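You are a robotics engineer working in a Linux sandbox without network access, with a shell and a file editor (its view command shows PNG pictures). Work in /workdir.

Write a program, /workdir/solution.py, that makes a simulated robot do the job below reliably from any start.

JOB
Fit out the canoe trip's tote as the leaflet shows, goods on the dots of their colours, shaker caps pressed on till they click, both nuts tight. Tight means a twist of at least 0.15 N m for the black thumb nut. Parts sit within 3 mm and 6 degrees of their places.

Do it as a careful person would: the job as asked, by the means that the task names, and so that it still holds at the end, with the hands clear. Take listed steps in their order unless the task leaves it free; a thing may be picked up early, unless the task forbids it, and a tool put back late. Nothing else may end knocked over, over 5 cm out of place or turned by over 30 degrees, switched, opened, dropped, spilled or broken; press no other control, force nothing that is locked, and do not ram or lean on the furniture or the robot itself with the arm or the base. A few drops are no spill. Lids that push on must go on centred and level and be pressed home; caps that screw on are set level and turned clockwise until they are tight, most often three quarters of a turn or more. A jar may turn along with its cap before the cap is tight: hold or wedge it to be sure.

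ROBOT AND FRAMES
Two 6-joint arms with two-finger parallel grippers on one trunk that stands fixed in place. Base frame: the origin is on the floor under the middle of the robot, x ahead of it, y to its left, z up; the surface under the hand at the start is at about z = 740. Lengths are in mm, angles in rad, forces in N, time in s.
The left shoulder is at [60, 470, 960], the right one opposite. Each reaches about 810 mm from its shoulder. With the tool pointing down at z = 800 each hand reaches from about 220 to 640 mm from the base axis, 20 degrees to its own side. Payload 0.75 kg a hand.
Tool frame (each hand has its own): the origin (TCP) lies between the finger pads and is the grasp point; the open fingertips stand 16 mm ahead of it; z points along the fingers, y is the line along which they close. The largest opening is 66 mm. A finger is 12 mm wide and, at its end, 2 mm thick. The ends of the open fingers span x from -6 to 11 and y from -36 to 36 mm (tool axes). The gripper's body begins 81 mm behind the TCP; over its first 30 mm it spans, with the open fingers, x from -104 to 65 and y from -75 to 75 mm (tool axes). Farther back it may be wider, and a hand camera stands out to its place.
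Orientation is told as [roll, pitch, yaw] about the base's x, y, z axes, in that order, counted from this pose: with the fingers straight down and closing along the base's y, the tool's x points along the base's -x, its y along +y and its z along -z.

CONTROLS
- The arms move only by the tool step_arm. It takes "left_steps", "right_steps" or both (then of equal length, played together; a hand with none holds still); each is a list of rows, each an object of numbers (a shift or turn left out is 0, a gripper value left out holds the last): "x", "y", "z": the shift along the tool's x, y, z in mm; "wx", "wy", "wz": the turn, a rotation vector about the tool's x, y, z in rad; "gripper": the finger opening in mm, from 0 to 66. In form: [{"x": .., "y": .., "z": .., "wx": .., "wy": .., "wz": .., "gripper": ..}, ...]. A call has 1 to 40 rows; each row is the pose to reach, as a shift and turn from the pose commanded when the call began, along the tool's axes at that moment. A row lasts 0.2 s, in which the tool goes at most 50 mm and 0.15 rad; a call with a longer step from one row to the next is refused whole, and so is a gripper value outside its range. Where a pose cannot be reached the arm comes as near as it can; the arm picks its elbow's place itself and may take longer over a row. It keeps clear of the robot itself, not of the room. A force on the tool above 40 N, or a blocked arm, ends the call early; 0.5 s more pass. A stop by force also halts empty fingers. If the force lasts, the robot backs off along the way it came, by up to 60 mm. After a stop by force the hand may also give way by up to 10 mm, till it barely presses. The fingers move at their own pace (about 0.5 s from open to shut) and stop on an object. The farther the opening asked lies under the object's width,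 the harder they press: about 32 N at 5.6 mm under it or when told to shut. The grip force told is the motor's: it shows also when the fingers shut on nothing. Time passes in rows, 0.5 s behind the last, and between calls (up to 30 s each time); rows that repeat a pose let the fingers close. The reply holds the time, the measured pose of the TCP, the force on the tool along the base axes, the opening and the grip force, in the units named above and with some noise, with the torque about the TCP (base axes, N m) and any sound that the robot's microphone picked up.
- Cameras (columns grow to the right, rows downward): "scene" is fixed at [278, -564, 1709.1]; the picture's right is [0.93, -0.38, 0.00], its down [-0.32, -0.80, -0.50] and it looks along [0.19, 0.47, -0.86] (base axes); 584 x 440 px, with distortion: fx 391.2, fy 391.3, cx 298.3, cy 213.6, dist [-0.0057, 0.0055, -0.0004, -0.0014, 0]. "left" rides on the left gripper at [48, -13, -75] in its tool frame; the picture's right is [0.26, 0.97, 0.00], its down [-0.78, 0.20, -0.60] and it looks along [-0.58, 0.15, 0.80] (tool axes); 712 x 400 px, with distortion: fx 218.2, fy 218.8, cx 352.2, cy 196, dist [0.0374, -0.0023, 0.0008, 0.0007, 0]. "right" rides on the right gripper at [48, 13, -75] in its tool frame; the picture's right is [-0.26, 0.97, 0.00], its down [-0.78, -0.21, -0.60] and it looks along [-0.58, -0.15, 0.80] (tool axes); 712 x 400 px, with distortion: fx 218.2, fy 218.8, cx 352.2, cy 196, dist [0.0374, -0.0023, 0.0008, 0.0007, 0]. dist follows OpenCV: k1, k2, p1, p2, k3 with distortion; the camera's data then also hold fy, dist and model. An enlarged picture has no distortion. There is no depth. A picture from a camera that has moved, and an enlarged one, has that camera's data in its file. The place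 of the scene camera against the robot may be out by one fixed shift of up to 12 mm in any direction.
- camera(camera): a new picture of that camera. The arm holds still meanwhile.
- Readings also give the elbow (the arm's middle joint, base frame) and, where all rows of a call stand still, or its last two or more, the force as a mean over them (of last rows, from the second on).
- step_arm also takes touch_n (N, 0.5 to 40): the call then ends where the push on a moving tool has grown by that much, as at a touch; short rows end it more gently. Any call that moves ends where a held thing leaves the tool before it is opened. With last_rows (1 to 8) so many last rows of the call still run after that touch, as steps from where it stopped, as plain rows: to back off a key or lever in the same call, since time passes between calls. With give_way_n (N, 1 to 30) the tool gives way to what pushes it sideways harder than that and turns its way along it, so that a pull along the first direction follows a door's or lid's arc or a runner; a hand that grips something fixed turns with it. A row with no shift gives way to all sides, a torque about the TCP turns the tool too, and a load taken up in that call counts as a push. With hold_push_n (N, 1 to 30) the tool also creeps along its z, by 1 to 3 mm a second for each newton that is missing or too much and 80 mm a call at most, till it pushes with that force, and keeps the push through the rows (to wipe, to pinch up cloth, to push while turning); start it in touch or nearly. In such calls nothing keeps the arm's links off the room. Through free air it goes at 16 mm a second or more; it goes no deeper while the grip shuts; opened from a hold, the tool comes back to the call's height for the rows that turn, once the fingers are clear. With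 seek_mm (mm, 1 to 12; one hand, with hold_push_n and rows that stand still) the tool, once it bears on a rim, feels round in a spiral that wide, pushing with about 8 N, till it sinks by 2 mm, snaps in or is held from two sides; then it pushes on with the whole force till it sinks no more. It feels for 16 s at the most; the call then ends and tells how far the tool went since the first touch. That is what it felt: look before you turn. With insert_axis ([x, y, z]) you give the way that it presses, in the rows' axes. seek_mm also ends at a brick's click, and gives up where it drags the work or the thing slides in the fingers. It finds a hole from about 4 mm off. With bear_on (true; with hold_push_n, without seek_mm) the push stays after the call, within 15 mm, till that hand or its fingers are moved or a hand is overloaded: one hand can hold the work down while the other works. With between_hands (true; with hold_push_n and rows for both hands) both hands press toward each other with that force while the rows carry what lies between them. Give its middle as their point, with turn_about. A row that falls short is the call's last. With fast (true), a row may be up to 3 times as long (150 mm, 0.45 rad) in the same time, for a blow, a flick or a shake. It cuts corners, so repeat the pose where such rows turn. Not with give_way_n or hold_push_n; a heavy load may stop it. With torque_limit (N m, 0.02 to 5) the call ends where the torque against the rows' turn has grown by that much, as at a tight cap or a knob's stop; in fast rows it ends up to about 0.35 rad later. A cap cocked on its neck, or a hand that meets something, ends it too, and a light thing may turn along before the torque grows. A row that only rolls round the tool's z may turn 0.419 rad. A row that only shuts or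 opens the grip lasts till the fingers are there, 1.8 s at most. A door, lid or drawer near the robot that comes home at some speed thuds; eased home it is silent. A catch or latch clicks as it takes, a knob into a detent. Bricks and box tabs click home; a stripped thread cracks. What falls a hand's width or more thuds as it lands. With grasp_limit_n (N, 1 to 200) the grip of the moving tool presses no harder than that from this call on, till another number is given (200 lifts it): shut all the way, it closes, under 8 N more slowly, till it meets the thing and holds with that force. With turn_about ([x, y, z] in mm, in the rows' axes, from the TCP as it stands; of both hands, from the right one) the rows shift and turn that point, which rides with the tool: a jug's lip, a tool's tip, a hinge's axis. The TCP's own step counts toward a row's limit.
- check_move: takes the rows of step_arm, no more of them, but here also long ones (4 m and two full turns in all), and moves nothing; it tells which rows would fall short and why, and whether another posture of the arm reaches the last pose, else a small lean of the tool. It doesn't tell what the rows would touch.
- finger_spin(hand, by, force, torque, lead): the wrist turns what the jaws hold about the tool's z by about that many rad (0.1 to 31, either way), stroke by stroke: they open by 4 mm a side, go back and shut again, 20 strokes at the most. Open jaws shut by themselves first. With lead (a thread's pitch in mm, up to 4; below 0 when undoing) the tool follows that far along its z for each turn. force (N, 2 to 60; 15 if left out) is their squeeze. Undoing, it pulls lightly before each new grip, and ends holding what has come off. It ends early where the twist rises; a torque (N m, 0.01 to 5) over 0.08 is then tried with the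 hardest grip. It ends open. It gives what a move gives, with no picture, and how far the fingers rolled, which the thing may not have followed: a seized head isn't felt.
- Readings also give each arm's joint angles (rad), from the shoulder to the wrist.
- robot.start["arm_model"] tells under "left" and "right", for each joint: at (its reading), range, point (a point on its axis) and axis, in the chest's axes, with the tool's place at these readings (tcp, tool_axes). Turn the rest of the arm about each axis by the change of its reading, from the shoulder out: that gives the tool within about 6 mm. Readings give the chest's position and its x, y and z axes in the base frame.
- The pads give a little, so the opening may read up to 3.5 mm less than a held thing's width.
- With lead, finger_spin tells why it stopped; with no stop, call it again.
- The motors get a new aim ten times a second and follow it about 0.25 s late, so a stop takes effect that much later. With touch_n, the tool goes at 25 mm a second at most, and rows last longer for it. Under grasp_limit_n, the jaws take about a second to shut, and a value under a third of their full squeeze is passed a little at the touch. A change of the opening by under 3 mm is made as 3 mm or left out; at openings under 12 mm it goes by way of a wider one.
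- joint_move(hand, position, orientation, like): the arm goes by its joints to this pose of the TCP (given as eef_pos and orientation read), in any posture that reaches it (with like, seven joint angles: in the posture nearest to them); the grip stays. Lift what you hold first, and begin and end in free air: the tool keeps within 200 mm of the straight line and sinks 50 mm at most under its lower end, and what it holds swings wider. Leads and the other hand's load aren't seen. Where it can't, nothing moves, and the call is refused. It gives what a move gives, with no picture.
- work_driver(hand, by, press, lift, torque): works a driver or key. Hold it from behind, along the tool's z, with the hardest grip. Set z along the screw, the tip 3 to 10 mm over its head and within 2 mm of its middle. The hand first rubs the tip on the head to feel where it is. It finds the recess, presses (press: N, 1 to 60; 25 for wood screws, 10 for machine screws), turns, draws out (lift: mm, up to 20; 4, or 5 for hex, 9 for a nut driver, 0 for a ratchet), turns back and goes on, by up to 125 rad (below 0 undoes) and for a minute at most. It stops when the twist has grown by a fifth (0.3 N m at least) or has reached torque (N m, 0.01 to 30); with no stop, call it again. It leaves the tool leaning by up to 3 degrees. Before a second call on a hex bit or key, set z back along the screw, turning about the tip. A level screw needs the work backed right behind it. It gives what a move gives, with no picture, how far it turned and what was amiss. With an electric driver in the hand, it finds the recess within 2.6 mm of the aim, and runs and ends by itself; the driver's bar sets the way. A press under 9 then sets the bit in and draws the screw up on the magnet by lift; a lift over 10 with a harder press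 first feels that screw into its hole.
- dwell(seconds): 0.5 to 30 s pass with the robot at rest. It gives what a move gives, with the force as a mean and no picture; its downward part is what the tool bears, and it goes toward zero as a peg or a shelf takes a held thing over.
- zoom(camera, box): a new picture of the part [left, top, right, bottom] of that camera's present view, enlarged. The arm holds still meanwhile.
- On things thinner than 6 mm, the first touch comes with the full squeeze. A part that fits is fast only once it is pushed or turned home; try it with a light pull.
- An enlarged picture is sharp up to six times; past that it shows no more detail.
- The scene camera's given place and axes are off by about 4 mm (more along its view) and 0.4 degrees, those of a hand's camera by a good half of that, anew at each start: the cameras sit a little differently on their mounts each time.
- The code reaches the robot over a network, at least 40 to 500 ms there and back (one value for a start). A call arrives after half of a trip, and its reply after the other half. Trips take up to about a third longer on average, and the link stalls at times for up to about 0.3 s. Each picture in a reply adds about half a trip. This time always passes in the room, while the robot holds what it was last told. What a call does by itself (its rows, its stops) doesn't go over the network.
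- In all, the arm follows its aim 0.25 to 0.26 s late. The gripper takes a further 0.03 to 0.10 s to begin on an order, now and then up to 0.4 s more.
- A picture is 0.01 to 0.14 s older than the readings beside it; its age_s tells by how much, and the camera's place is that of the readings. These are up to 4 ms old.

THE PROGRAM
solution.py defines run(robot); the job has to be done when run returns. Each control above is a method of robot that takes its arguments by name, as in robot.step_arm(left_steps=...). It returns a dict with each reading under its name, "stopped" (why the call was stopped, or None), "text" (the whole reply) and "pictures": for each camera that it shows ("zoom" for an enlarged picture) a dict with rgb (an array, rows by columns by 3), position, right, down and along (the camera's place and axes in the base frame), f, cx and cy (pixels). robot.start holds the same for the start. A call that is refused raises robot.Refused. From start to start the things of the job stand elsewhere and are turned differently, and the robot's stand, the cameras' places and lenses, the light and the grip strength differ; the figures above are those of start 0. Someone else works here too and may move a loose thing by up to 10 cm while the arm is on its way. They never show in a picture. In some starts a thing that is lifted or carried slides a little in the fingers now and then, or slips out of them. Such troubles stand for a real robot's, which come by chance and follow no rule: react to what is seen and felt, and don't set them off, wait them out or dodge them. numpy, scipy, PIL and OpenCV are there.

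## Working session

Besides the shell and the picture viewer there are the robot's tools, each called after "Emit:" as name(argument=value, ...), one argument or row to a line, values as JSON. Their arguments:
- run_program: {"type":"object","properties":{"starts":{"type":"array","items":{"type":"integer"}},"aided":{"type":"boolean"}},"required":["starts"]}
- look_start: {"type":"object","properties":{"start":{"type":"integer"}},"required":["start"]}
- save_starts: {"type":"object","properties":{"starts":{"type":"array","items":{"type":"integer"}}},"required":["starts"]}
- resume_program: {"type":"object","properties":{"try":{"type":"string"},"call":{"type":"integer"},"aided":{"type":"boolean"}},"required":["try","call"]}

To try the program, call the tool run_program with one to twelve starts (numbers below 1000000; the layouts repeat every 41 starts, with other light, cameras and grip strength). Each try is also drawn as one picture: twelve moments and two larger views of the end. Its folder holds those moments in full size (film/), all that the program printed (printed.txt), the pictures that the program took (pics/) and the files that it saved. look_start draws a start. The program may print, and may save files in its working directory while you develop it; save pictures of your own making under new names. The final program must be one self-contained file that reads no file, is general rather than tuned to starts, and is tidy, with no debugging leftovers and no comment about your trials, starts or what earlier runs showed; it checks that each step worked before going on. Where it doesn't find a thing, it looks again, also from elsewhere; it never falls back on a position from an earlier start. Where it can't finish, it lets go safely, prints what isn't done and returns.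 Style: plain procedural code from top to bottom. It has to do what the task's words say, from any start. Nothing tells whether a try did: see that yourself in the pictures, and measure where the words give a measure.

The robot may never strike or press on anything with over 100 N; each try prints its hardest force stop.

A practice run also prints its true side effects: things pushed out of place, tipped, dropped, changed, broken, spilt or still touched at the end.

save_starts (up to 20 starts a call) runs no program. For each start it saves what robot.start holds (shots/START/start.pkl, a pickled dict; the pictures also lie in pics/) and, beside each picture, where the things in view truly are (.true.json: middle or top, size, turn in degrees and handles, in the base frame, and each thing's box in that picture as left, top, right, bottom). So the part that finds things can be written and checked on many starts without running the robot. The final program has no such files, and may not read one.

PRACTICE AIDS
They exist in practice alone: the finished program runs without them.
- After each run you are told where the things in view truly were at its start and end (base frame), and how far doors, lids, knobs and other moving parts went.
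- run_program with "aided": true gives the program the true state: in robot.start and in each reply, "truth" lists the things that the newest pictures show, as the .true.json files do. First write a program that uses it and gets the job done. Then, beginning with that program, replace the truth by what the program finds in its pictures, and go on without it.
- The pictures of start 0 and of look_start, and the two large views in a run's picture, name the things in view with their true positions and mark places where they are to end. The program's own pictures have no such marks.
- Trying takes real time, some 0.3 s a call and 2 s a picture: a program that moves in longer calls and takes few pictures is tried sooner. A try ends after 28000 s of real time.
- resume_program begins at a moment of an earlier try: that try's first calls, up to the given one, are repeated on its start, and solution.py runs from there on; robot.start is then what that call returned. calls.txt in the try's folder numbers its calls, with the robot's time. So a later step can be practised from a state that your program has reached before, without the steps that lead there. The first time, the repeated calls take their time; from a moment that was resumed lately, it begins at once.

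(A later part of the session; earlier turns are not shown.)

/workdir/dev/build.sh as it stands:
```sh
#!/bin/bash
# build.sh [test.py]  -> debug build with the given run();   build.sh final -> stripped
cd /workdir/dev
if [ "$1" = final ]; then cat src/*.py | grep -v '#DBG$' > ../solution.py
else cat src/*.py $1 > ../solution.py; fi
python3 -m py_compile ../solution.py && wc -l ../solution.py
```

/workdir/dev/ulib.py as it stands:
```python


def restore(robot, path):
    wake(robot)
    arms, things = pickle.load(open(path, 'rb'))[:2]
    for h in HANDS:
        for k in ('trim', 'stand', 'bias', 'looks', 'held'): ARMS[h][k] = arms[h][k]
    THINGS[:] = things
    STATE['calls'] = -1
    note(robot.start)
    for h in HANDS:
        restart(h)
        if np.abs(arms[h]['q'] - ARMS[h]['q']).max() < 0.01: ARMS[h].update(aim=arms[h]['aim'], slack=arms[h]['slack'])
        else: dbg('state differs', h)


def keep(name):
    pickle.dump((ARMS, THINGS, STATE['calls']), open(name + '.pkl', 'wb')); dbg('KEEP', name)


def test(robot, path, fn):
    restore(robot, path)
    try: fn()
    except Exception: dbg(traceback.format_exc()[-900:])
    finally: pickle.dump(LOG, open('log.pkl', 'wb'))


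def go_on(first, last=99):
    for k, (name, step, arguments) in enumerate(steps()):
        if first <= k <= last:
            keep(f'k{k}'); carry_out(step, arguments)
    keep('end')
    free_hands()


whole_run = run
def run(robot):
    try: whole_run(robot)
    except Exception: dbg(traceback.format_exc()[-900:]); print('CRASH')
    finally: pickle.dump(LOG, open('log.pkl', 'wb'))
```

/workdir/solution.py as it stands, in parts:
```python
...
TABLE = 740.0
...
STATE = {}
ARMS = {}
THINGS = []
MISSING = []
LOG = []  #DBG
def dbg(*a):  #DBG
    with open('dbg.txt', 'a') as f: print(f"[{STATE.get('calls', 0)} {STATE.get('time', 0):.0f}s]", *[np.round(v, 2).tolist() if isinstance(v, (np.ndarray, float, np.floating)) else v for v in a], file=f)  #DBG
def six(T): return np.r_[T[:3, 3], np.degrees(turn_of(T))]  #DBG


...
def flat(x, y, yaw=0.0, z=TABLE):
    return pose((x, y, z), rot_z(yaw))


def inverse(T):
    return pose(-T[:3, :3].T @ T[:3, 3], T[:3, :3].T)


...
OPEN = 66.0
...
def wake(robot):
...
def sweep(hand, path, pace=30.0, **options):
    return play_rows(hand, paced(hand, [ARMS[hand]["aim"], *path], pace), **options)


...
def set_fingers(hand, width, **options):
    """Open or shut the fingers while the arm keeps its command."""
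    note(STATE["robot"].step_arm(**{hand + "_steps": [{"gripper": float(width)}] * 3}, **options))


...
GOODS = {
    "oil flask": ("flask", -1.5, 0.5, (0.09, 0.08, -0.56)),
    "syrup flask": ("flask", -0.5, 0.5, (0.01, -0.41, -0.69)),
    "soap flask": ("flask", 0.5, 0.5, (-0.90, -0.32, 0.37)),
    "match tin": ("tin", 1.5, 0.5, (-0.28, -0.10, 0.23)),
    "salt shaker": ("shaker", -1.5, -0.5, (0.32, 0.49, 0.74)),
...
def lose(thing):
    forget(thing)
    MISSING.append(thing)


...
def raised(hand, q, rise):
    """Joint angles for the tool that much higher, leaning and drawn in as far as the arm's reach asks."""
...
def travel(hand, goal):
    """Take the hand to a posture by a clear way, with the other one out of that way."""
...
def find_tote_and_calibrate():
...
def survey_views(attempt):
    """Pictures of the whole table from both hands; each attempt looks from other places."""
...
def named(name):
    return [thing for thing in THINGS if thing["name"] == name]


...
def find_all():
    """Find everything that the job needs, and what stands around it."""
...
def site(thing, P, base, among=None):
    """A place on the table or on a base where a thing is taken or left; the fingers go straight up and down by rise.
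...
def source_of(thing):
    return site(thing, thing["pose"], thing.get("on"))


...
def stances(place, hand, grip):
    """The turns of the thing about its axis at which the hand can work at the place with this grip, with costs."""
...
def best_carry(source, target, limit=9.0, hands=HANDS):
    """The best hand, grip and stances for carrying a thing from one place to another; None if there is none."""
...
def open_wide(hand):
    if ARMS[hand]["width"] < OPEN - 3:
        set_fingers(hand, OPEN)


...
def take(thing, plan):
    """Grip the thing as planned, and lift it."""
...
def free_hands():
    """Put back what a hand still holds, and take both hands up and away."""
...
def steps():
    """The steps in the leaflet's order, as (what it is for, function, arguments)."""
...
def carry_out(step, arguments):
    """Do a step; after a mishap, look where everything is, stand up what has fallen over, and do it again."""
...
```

```bash
cd /workdir/dev; rm -rf src_1227a; cp -r src src_1227a; ./build.sh final; cp ../solution.py final_1227a.py
cat > u60.py <<'E'


def drop(thing, rng, over_tote=False):
    src = source_of(thing)
    plan = best_carry(src, src, 2.5)
    if plan is None: return dbg('no drop', thing['name'])
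    take(thing, plan)
    hand = plan['hand']
    q = raised(hand, ARMS[hand]['q'], max(10.0, TABLE + rng.uniform(100, 190) - thing['pose'][2, 3]))
    if over_tote:
        P = named('tote')[0]['pose'] @ flat(rng.uniform(-110, 20) * np.sign(named('tote')[0]['pose'][1, 0]), rng.uniform(-60, 60), 0, 130)
        st = stances(site(thing, P, None), hand, inverse(thing['in hand']))
        if st: travel(hand, min(st, key=lambda s: s['cost'])['q']); q = ARMS[hand]['q']
    sweep(hand, [q], 25.0)
    sweep(hand, [ARMS[hand]['q'] + rng.normal(size=6) * (0, 0, 0, 0.07, 0.07, 0.07)], 25.0)
    set_fingers(hand, min(OPEN, ARMS[hand]['width'] + 14))
    dbg('DROP', thing['name'], six(thing['pose']))
    ARMS[hand]['held'] = None
    lose(thing)
    open_wide(hand)


def run(robot):
    wake(robot)
    rng = np.random.default_rng(int(abs(robot.start['left_eef_pos'][0]) * 10))
    try:
        find_tote_and_calibrate(); find_all(); carry_out(arrange, ())
        n = rng.integers(6) - 2
        for name, step, a in steps()[1:2 + n]: carry_out(step, a)
        first = named('long divider')[0] if n < 0 else next(t for t in named('short divider') if t['on']['kind'] == 'rack')
        good = min((named(n)[0] for n in GOODS), key=lambda t: np.linalg.norm(t['pose'][:2, 3] - (350, -300)))
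        drop(good, rng, True)
        for t in named('cap')[:3] + named('nut') + named('bar') * int(rng.random() < 0.6) + [first]: drop(t, rng)
        free_hands()
        pickle.dump((ARMS, THINGS, STATE['calls'], MISSING), open('dropped.pkl', 'wb'))
        survey_views(0)
    except Exception: dbg(traceback.format_exc()[-900:])
    finally: pickle.dump(LOG, open('log.pkl', 'wb'))
E
./build.sh "ulib.py u60.py"
```

```text
2464 ../solution.py
2587 ../solution.py
```

Emit:
run_program(
  starts=[82,83,84,86,88,89,92,94],
  aided=true,
)

```text
start 82: the program ran to its end; ended at 516 s after 279 calls; force stops 0; side effects: none; picture: runs/054_start82/film.png
truly, at the start (base frame, mm): plywood tote middle [449.0, -35.0, 828.0], turned -88.0 degrees; long divider middle [470.0, 220.0, 778.0], turned 0.0 degrees; short divider middle [470.0, 260.0, 778.0], turned 0.0 degrees; short divider middle [470.0, 300.0, 778.0], turned 0.0 degrees; short divider middle [470.0, 340.0, 778.0], turned 0.0 degrees; salt shaker middle [632.0, -78.0, 782.0], turned 179.0 degrees; pepper shaker middle [556.0, -261.0, 782.0], turned -3.0 degrees; cinnamon shaker middle [535.0, -472.0, 782.0], turned 107.0 degrees; chili shaker middle [440.0, -276.0, 782.0], turned 156.0 degrees; oil flask middle [320.0, -463.0, 797.0], turned 138.0 degrees; syrup flask middle [579.0, -185.0, 797.0], turned 107.0 degrees; soap flask middle [438.0, -375.0, 797.0], turned -18.0 degrees; match tin middle [593.0, -372.0, 787.0], turned -175.0 degrees; carrying bar middle [336.0, -17.0, 748.0], turned -92.0 degrees; shaker cap middle [347.0, -233.0, 747.0], turned 5.0 degrees; shaker cap middle [329.0, -352.0, 747.0], turned -74.0 degrees
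truly, at the end (base frame, mm): plywood tote middle [352.0, 12.0, 828.0], turned -89.0 degrees; long divider middle [352.0, 12.0, 779.0], turned -89.0 degrees; short divider middle [353.0, -54.0, 779.0], turned 1.0 degrees; short divider middle [352.0, 12.0, 779.0], turned 1.0 degrees; short divider middle [351.0, 78.0, 779.0], turned 1.0 degrees; salt shaker middle [632.0, -78.0, 782.0], turned 179.0 degrees; pepper shaker middle [556.0, -261.0, 782.0], turned -3.0 degrees; cinnamon shaker middle [535.0, -472.0, 782.0], turned 107.0 degrees; chili shaker middle [440.0, -276.0, 782.0], turned 156.0 degrees; oil flask middle [320.0, -463.0, 797.0], turned 138.0 degrees; syrup flask middle [579.0, -185.0, 797.0], turned 107.0 degrees; soap flask middle [438.0, -375.0, 797.0], turned -18.0 degrees; match tin middle [593.0, -372.0, 787.0], turned -175.0 degrees; carrying bar middle [454.0, -474.0, 748.0], turned -120.0 degrees; shaker cap middle [347.0, -233.0, 747.0], turned 5.0 degrees; shaker cap middle [329.0, -352.0, 747.0], turned -74.0 degrees

start 83: the program ran to its end; ended at 721 s after 422 calls; force stops 0; side effects: tb soap on the floor; tb nut0 on the floor; picture: runs/054_start83/film.png
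truly, at the start (base frame, mm): plywood tote middle [462.0, 4.0, 828.0], turned 88.0 degrees; long divider middle [470.0, 220.0, 778.0], turned 0.0 degrees; short divider middle [470.0, 260.0, 778.0], turned 0.0 degrees; short divider middle [470.0, 300.0, 778.0], turned 0.0 degrees; short divider middle [470.0, 340.0, 778.0], turned 0.0 degrees; salt shaker middle [492.0, -354.0, 782.0], turned -122.0 degrees; pepper shaker middle [610.0, -311.0, 782.0], turned 97.0 degrees; cinnamon shaker middle [346.0, -447.0, 782.0], turned 64.0 degrees; chili shaker middle [615.0, -81.0, 782.0], turned 134.0 degrees; oil flask middle [449.0, -224.0, 797.0], turned 171.0 degrees; syrup flask middle [718.0, -322.0, 797.0], turned -170.0 degrees; soap flask middle [315.0, -357.0, 797.0], turned 73.0 degrees; match tin middle [583.0, -483.0, 787.0], turned -84.0 degrees; carrying bar middle [339.0, 26.0, 748.0], turned -95.0 degrees; shaker cap middle [324.0, -184.0, 747.0], turned -51.0 degrees; shaker cap middle [448.0, -525.0, 747.0], turned 69.0 degrees
truly, at the end (base frame, mm): plywood tote middle [379.0, 36.0, 828.0], turned 90.0 degrees; long divider middle [380.0, 36.0, 779.0], turned -90.0 degrees; short divider middle [380.0, -30.0, 779.0], turned 0.0 degrees; short divider middle [380.0, 36.0, 779.0], turned 0.0 degrees; short divider middle [466.0, 340.0, 778.0], turned 0.0 degrees; salt shaker middle [492.0, -354.0, 782.0], turned -122.0 degrees; pepper shaker middle [610.0, -311.0, 782.0], turned 97.0 degrees; cinnamon shaker middle [346.0, -447.0, 782.0], turned 64.0 degrees; chili shaker middle [615.0, -81.0, 782.0], turned 134.0 degrees; oil flask middle [449.0, -224.0, 797.0], turned 171.0 degrees; syrup flask middle [718.0, -322.0, 797.0], turned -170.0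 degrees; soap flask middle [128.0, -233.0, 24.0], turned -67.0 degrees; match tin middle [583.0, -483.0, 787.0], turned -84.0 degrees; carrying bar middle [484.0, 423.0, 748.0], turned 2.0 degrees; shaker cap middle [353.0, -153.0, 747.0], turned -28.0 degrees; shaker cap middle [436.0, -517.0, 747.0], turned 65.0 degrees
Mishap: the left hand was stopped on its way.

start 84: the program ran to its end; ended at 519 s after 271 calls; force stops 0; side effects: none; picture: runs/054_start84/film.png
truly, at the start (base frame, mm): plywood tote middle [471.0, 45.0, 828.0], turned 49.0 degrees; long divider middle [420.0, 270.0, 778.0], turned 0.0 degrees; short divider middle [420.0, 310.0, 778.0], turned 0.0 degrees; short divider middle [420.0, 350.0, 778.0], turned 0.0 degrees; short divider middle [420.0, 390.0, 778.0], turned 0.0 degrees; salt shaker middle [740.0, -184.0, 782.0], turned 7.0 degrees; pepper shaker middle [463.0, -427.0, 782.0], turned 60.0 degrees; cinnamon shaker middle [648.0, -184.0, 782.0], turned -91.0 degrees; chili shaker middle [381.0, -172.0, 782.0], turned -100.0 degrees; oil flask middle [429.0, -291.0, 797.0], turned -115.0 degrees; syrup flask middle [278.0, -325.0, 797.0], turned 82.0 degrees; soap flask middle [459.0, -205.0, 797.0], turned 91.0 degrees; match tin middle [558.0, -179.0, 787.0], turned -78.0 degrees; carrying bar middle [268.0, 81.0, 748.0], turned -86.0 degrees; shaker cap middle [270.0, -169.0, 747.0], turned -157.0 degrees; shaker cap middle [293.0, -253.0, 747.0], turned -13.0 degrees
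truly, at the end (base frame, mm): plywood tote middle [323.0, 72.0, 828.0], turned 90.0 degrees; long divider middle [322.0, 73.0, 779.0], turned -90.0 degrees; short divider middle [322.0, 7.0, 779.0], turned 0.0 degrees; short divider middle [323.0, 72.0, 779.0], turned 0.0 degrees; short divider middle [323.0, 138.0, 779.0], turned 0.0 degrees; salt shaker middle [740.0, -184.0, 782.0], turned 7.0 degrees; pepper shaker middle [463.0, -427.0, 782.0], turned 60.0 degrees; cinnamon shaker middle [648.0, -184.0, 782.0], turned -91.0 degrees; chili shaker middle [381.0, -172.0, 782.0], turned -100.0 degrees; oil flask middle [429.0, -291.0, 797.0], turned -115.0 degrees; syrup flask middle [278.0, -325.0, 797.0], turned 82.0 degrees; soap flask middle [459.0, -205.0, 797.0], turned 91.0 degrees; match tin middle [558.0, -179.0, 787.0], turned -78.0 degrees; carrying bar middle [405.0, 475.0, 748.0], turned 0.0 degrees; shaker cap middle [270.0, -169.0, 747.0], turned -157.0 degrees; shaker cap middle [293.0, -253.0, 747.0], turned -13.0 degrees

start 86: the program ran to its end; ended at 256 s after 123 calls; force stops 0; side effects: none; picture: runs/054_start86/film.png
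truly, at the start (base frame, mm): plywood tote middle [429.0, 55.0, 828.0], turned -91.0 degrees; long divider middle [420.0, 270.0, 778.0], turned 0.0 degrees; short divider middle [420.0, 310.0, 778.0], turned 0.0 degrees; short divider middle [420.0, 350.0, 778.0], turned 0.0 degrees; short divider middle [420.0, 390.0, 778.0], turned 0.0 degrees; salt shaker middle [436.0, -265.0, 782.0], turned -25.0 degrees; pepper shaker middle [588.0, 95.0, 782.0], turned -56.0 degrees; cinnamon shaker middle [677.0, -338.0, 782.0], turned 11.0 degrees; chili shaker middle [536.0, -208.0, 782.0], turned -29.0 degrees; oil flask middle [368.0, -390.0, 797.0], turned 2.0 degrees; syrup flask middle [462.0, -141.0, 797.0], turned -5.0 degrees; soap flask middle [508.0, -364.0, 797.0], turned -173.0 degrees; match tin middle [648.0, -190.0, 787.0], turned -157.0 degrees; carrying bar middle [286.0, 84.0, 748.0], turned 93.0 degrees; shaker cap middle [306.0, -138.0, 747.0], turned -161.0 degrees; shaker cap middle [325.0, -465.0, 747.0], turned -172.0 degrees
truly, at the end (base frame, mm): plywood tote middle [429.0, 55.0, 828.0], turned -91.0 degrees; long divider middle [420.0, 270.0, 778.0], turned 0.0 degrees; short divider middle [420.0, 310.0, 778.0], turned 0.0 degrees; short divider middle [420.0, 350.0, 778.0], turned 0.0 degrees; short divider middle [420.0, 390.0, 778.0], turned 0.0 degrees; salt shaker middle [436.0, -265.0, 782.0], turned -25.0 degrees; pepper shaker middle [588.0, 95.0, 782.0], turned -56.0 degrees; cinnamon shaker middle [677.0, -338.0, 782.0], turned 11.0 degrees; chili shaker middle [536.0, -208.0, 782.0], turned -29.0 degrees; oil flask middle [243.0, -461.0, 765.0], turned 151.0 degrees; syrup flask middle [462.0, -141.0, 797.0], turned -5.0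 degrees; soap flask middle [508.0, -364.0, 797.0], turned -173.0 degrees; match tin middle [648.0, -190.0, 787.0], turned -157.0 degrees; carrying bar middle [286.0, 84.0, 748.0], turned 93.0 degrees; shaker cap middle [316.0, -125.0, 747.0], turned 102.0 degrees; shaker cap middle [393.0, -473.0, 747.0], turned 155.0 degrees

start 88: the program ran to its end; ended at 533 s after 301 calls; force stops 0; side effects: none; picture: runs/054_start88/film.png
truly, at the start (base frame, mm): plywood tote middle [596.0, 81.0, 828.0], turned 106.0 degrees; long divider middle [520.0, 270.0, 778.0], turned 0.0 degrees; short divider middle [520.0, 310.0, 778.0], turned 0.0 degrees; short divider middle [520.0, 350.0, 778.0], turned 0.0 degrees; short divider middle [520.0, 390.0, 778.0], turned 0.0 degrees; salt shaker middle [435.0, -425.0, 782.0], turned 92.0 degrees; cinnamon shaker middle [637.0, -239.0, 782.0], turned -7.0 degrees; chili shaker middle [371.0, -177.0, 782.0], turned -88.0 degrees; oil flask middle [527.0, -251.0, 797.0], turned -38.0 degrees; syrup flask middle [714.0, -308.0, 797.0], turned 59.0 degrees; soap flask middle [716.0, -148.0, 797.0], turned -166.0 degrees; match tin middle [662.0, -444.0, 787.0], turned 136.0 degrees; carrying bar middle [386.0, 29.0, 748.0], turned 102.0 degrees; shaker cap middle [460.0, -332.0, 747.0], turned 64.0 degrees; shaker cap middle [367.0, -311.0, 747.0], turned 98.0 degrees; shaker cap middle [541.0, -388.0, 747.0], turned 120.0 degrees
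truly, at the end (base frame, mm): plywood tote middle [401.0, 53.0, 828.0], turned 91.0 degrees; long divider middle [401.0, 54.0, 779.0], turned -89.0 degrees; short divider middle [402.0, -13.0, 779.0], turned 1.0 degrees; short divider middle [401.0, 53.0, 779.0], turned 1.0 degrees; short divider middle [400.0, 119.0, 779.0], turned 1.0 degrees; salt shaker middle [435.0, -425.0, 782.0], turned 92.0 degrees; pepper shaker middle [557.0, -151.0, 782.0], turned 124.0 degrees; cinnamon shaker middle [637.0, -239.0, 782.0], turned -7.0 degrees; chili shaker middle [371.0, -177.0, 782.0], turned -88.0 degrees; oil flask middle [527.0, -251.0, 797.0], turned -38.0 degrees; syrup flask middle [714.0, -308.0, 797.0], turned 59.0 degrees; soap flask middle [716.0, -148.0, 797.0], turned -166.0 degrees; match tin middle [662.0, -444.0, 787.0], turned 136.0 degrees; carrying bar middle [556.0, 476.0, 748.0], turned 150.0 degrees; shaker cap middle [460.0, -332.0, 747.0], turned 64.0 degrees; shaker cap middle [367.0, -311.0, 747.0], turned 98.0 degrees

start 89: the program ran to its end; ended at 533 s after 260 calls; force stops 0; side effects: none; picture: runs/054_start89/film.png
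truly, at the start (base frame, mm): plywood tote middle [410.0, 77.0, 828.0], turned -86.0 degrees; long divider middle [420.0, 270.0, 778.0], turned 0.0 degrees; short divider middle [420.0, 310.0, 778.0], turned 0.0 degrees; short divider middle [420.0, 350.0, 778.0], turned 0.0 degrees; short divider middle [420.0, 390.0, 778.0], turned 0.0 degrees; salt shaker middle [398.0, -250.0, 782.0], turned 165.0 degrees; pepper shaker middle [550.0, 130.0, 782.0], turned 48.0 degrees; cinnamon shaker middle [565.0, 38.0, 782.0], turned -6.0 degrees; chili shaker middle [533.0, -427.0, 782.0], turned 178.0 degrees; oil flask middle [366.0, -176.0, 797.0], turned -10.0 degrees; syrup flask middle [544.0, -132.0, 797.0], turned -156.0 degrees; soap flask middle [551.0, -275.0, 797.0], turned -62.0 degrees; match tin middle [562.0, -47.0, 787.0], turned 65.0 degrees; carrying bar middle [271.0, 52.0, 748.0], turned -87.0 degrees; shaker cap middle [279.0, -198.0, 747.0], turned -109.0 degrees; shaker cap middle [329.0, -424.0, 747.0], turned -160.0 degrees
truly, at the end (base frame, mm): plywood tote middle [410.0, 77.0, 828.0], turned -86.0 degrees; long divider middle [409.0, 78.0, 779.0], turned -86.0 degrees; short divider middle [466.0, 311.0, 766.0], turned 2.0 degrees; short divider middle [421.0, 348.0, 778.0], turned 0.0 degrees; short divider middle [421.0, 390.0, 778.0], turned 0.0 degrees; salt shaker middle [487.0, -255.0, 764.0], turned 80.0 degrees; pepper shaker middle [550.0, 130.0, 782.0], turned 48.0 degrees; cinnamon shaker middle [565.0, 38.0, 782.0], turned -6.0 degrees; chili shaker middle [533.0, -427.0, 782.0], turned 178.0 degrees; oil flask middle [366.0, -176.0, 797.0], turned -10.0 degrees; syrup flask middle [544.0, -132.0, 797.0], turned -156.0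 degrees; soap flask middle [553.0, -275.0, 797.0], turned -62.0 degrees; match tin middle [562.0, -47.0, 787.0], turned 65.0 degrees; carrying bar middle [271.0, 52.0, 748.0], turned -87.0 degrees; shaker cap middle [283.0, -198.0, 747.0], turned -105.0 degrees; shaker cap middle [329.0, -424.0, 747.0], turned -160.0 degrees

start 92: the program ran to its end; ended at 604 s after 332 calls; force stops 0; side effects: none; picture: runs/054_start92/film.png
truly, at the start (base frame, mm): plywood tote middle [407.0, 44.0, 828.0], turned 93.0 degrees; long divider middle [420.0, 270.0, 778.0], turned 0.0 degrees; short divider middle [420.0, 310.0, 778.0], turned 0.0 degrees; short divider middle [420.0, 350.0, 778.0], turned 0.0 degrees; short divider middle [420.0, 390.0, 778.0], turned 0.0 degrees; salt shaker middle [468.0, -201.0, 782.0], turned -69.0 degrees; pepper shaker middle [547.0, 131.0, 782.0], turned -178.0 degrees; cinnamon shaker middle [332.0, -448.0, 782.0], turned 145.0 degrees; chili shaker middle [255.0, -427.0, 782.0], turned 101.0 degrees; oil flask middle [267.0, -327.0, 797.0], turned -137.0 degrees; syrup flask middle [556.0, -126.0, 797.0], turned -16.0 degrees; soap flask middle [546.0, -438.0, 797.0], turned 75.0 degrees; match tin middle [478.0, -360.0, 787.0], turned 129.0 degrees; carrying bar middle [269.0, 37.0, 748.0], turned -89.0 degrees; shaker cap middle [357.0, -162.0, 747.0], turned -109.0 degrees; shaker cap middle [265.0, -202.0, 747.0], turned -174.0 degrees
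truly, at the end (base frame, mm): plywood tote middle [322.0, 70.0, 828.0], turned 90.0 degrees; long divider middle [323.0, 70.0, 779.0], turned -90.0 degrees; short divider middle [461.0, 339.0, 776.0], turned 0.0 degrees; short divider middle [420.0, 352.0, 778.0], turned 0.0 degrees; short divider middle [420.0, 390.0, 778.0], turned 0.0 degrees; salt shaker middle [468.0, -201.0, 782.0], turned -69.0 degrees; pepper shaker middle [547.0, 131.0, 782.0], turned -178.0 degrees; cinnamon shaker middle [332.0, -448.0, 782.0], turned 145.0 degrees; chili shaker middle [255.0, -427.0, 782.0], turned 101.0 degrees; oil flask middle [371.0, -280.0, 765.0], turned -66.0 degrees; syrup flask middle [556.0, -126.0, 797.0], turned -16.0 degrees; soap flask middle [546.0, -438.0, 797.0], turned 75.0 degrees; match tin middle [478.0, -360.0, 787.0], turned 129.0 degrees; carrying bar middle [470.0, 610.0, 748.0], turned -5.0 degrees; shaker cap middle [336.0, -185.0, 747.0], turned -112.0 degrees; shaker cap middle [258.0, -218.0, 747.0], turned -158.0 degrees
Mishap: the left hand was stopped on its way.

start 94: the program ran to its end; ended at 580 s after 334 calls; force stops 0; side effects: none; picture: runs/054_start94/film.png
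truly, at the start (base frame, mm): plywood tote middle [469.0, 68.0, 828.0], turned -87.0 degrees; long divider middle [470.0, 270.0, 778.0], turned 0.0 degrees; short divider middle [470.0, 310.0, 778.0], turned 0.0 degrees; short divider middle [470.0, 350.0, 778.0], turned 0.0 degrees; short divider middle [470.0, 390.0, 778.0], turned 0.0 degrees; salt shaker middle [697.0, -292.0, 782.0], turned 139.0 degrees; pepper shaker middle [502.0, -137.0, 782.0], turned -18.0 degrees; cinnamon shaker middle [527.0, -345.0, 782.0], turned 1.0 degrees; chili shaker middle [430.0, -216.0, 782.0], turned -42.0 degrees; oil flask middle [640.0, -405.0, 797.0], turned -147.0 degrees; syrup flask middle [621.0, -91.0, 797.0], turned 72.0 degrees; soap flask middle [612.0, -181.0, 797.0], turned 87.0 degrees; match tin middle [602.0, 29.0, 787.0], turned -30.0 degrees; carrying bar middle [334.0, 13.0, 748.0], turned -85.0 degrees; shaker cap middle [353.0, -206.0, 747.0], turned -79.0 degrees; shaker cap middle [424.0, -332.0, 747.0], turned -65.0 degrees
truly, at the end (base frame, mm): plywood tote middle [370.0, 45.0, 828.0], turned -91.0 degrees; long divider middle [370.0, 44.0, 779.0], turned -91.0 degrees; short divider middle [369.0, -22.0, 779.0], turned -1.0 degrees; short divider middle [505.0, 349.0, 766.0], turned -1.0 degrees; short divider middle [470.0, 390.0, 778.0], turned 0.0 degrees; salt shaker middle [697.0, -292.0, 782.0], turned 139.0 degrees; pepper shaker middle [502.0, -137.0, 782.0], turned -18.0 degrees; cinnamon shaker middle [527.0, -345.0, 782.0], turned 1.0 degrees; chili shaker middle [408.0, -247.0, 782.0], turned -25.0 degrees; oil flask middle [640.0, -405.0, 797.0], turned -147.0 degrees; syrup flask middle [621.0, -91.0, 797.0], turned 72.0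 degrees; soap flask middle [612.0, -181.0, 797.0], turned 87.0 degrees; match tin middle [602.0, 29.0, 787.0], turned -30.0 degrees; carrying bar middle [430.0, 524.0, 748.0], turned 30.0 degrees; shaker cap middle [349.0, -210.0, 747.0], turned -73.0 degrees; shaker cap middle [469.0, -390.0, 747.0], turned -64.0 degrees
```

```bash
cd /workdir/dev; ls; wc -l src/*.py
```

```text
build.sh
cal1.py
cal2.py
d.sh
dry.py
dry2.py
dry3.py
e1.py
e2.py
e3.py
e4.py
e5.py
e6.py
e7.py
e8.py
ed.py
final_1227a.py
flaskviews.pkl
geo.py
kfit.py
kin.py
lay.py
lg.py
lib0.py
lint.py
meas1.py
meas2.py
mont.py
mv0.py
mv1.py
plt.py
pnp.py
q1.py
q2.py
q20.py
q21.py
q22.py
q23.py
q24.py
q25.py
q26.py
q27.py
q28.py
q29.py
q3.py
q30.py
q31.py
q32.py
q33.py
q34.py
q35.py
q36.py
q37.py
q38.py
q39.py
q4.py
q40.py
q41.py
q5.py
q6.py
q7.py
q8.py
q9.py
src
src_0226a
src_1226b
src_1226c
src_1226d
src_1226e
src_1227a
sv1.py
sv2.py
sv3.py
t1.py
t2.py
t3.py
t4.py
t5.py
t6.py
t7.py
t8.py
u1.py
u2.py
u3.py
u30.py
u31.py
u32.py
u4.py
u40.py
u41.py
u5.py
u50.py
u51.py
u52.py
u53.py
u6.py
u60.py
ulib.py
wrap.py
   202 src/01_base.py
   188 src/02_motion.py
   255 src/03_shapes.py
   161 src/04_travel.py
   233 src/05_vision.py
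   184 src/06_calib.py
   269 src/07_survey.py
   176 src/08_plan.py
   271 src/09_handle.py
   282 src/10_arrange.py
   288 src/11_steps.py
  2509 total
```

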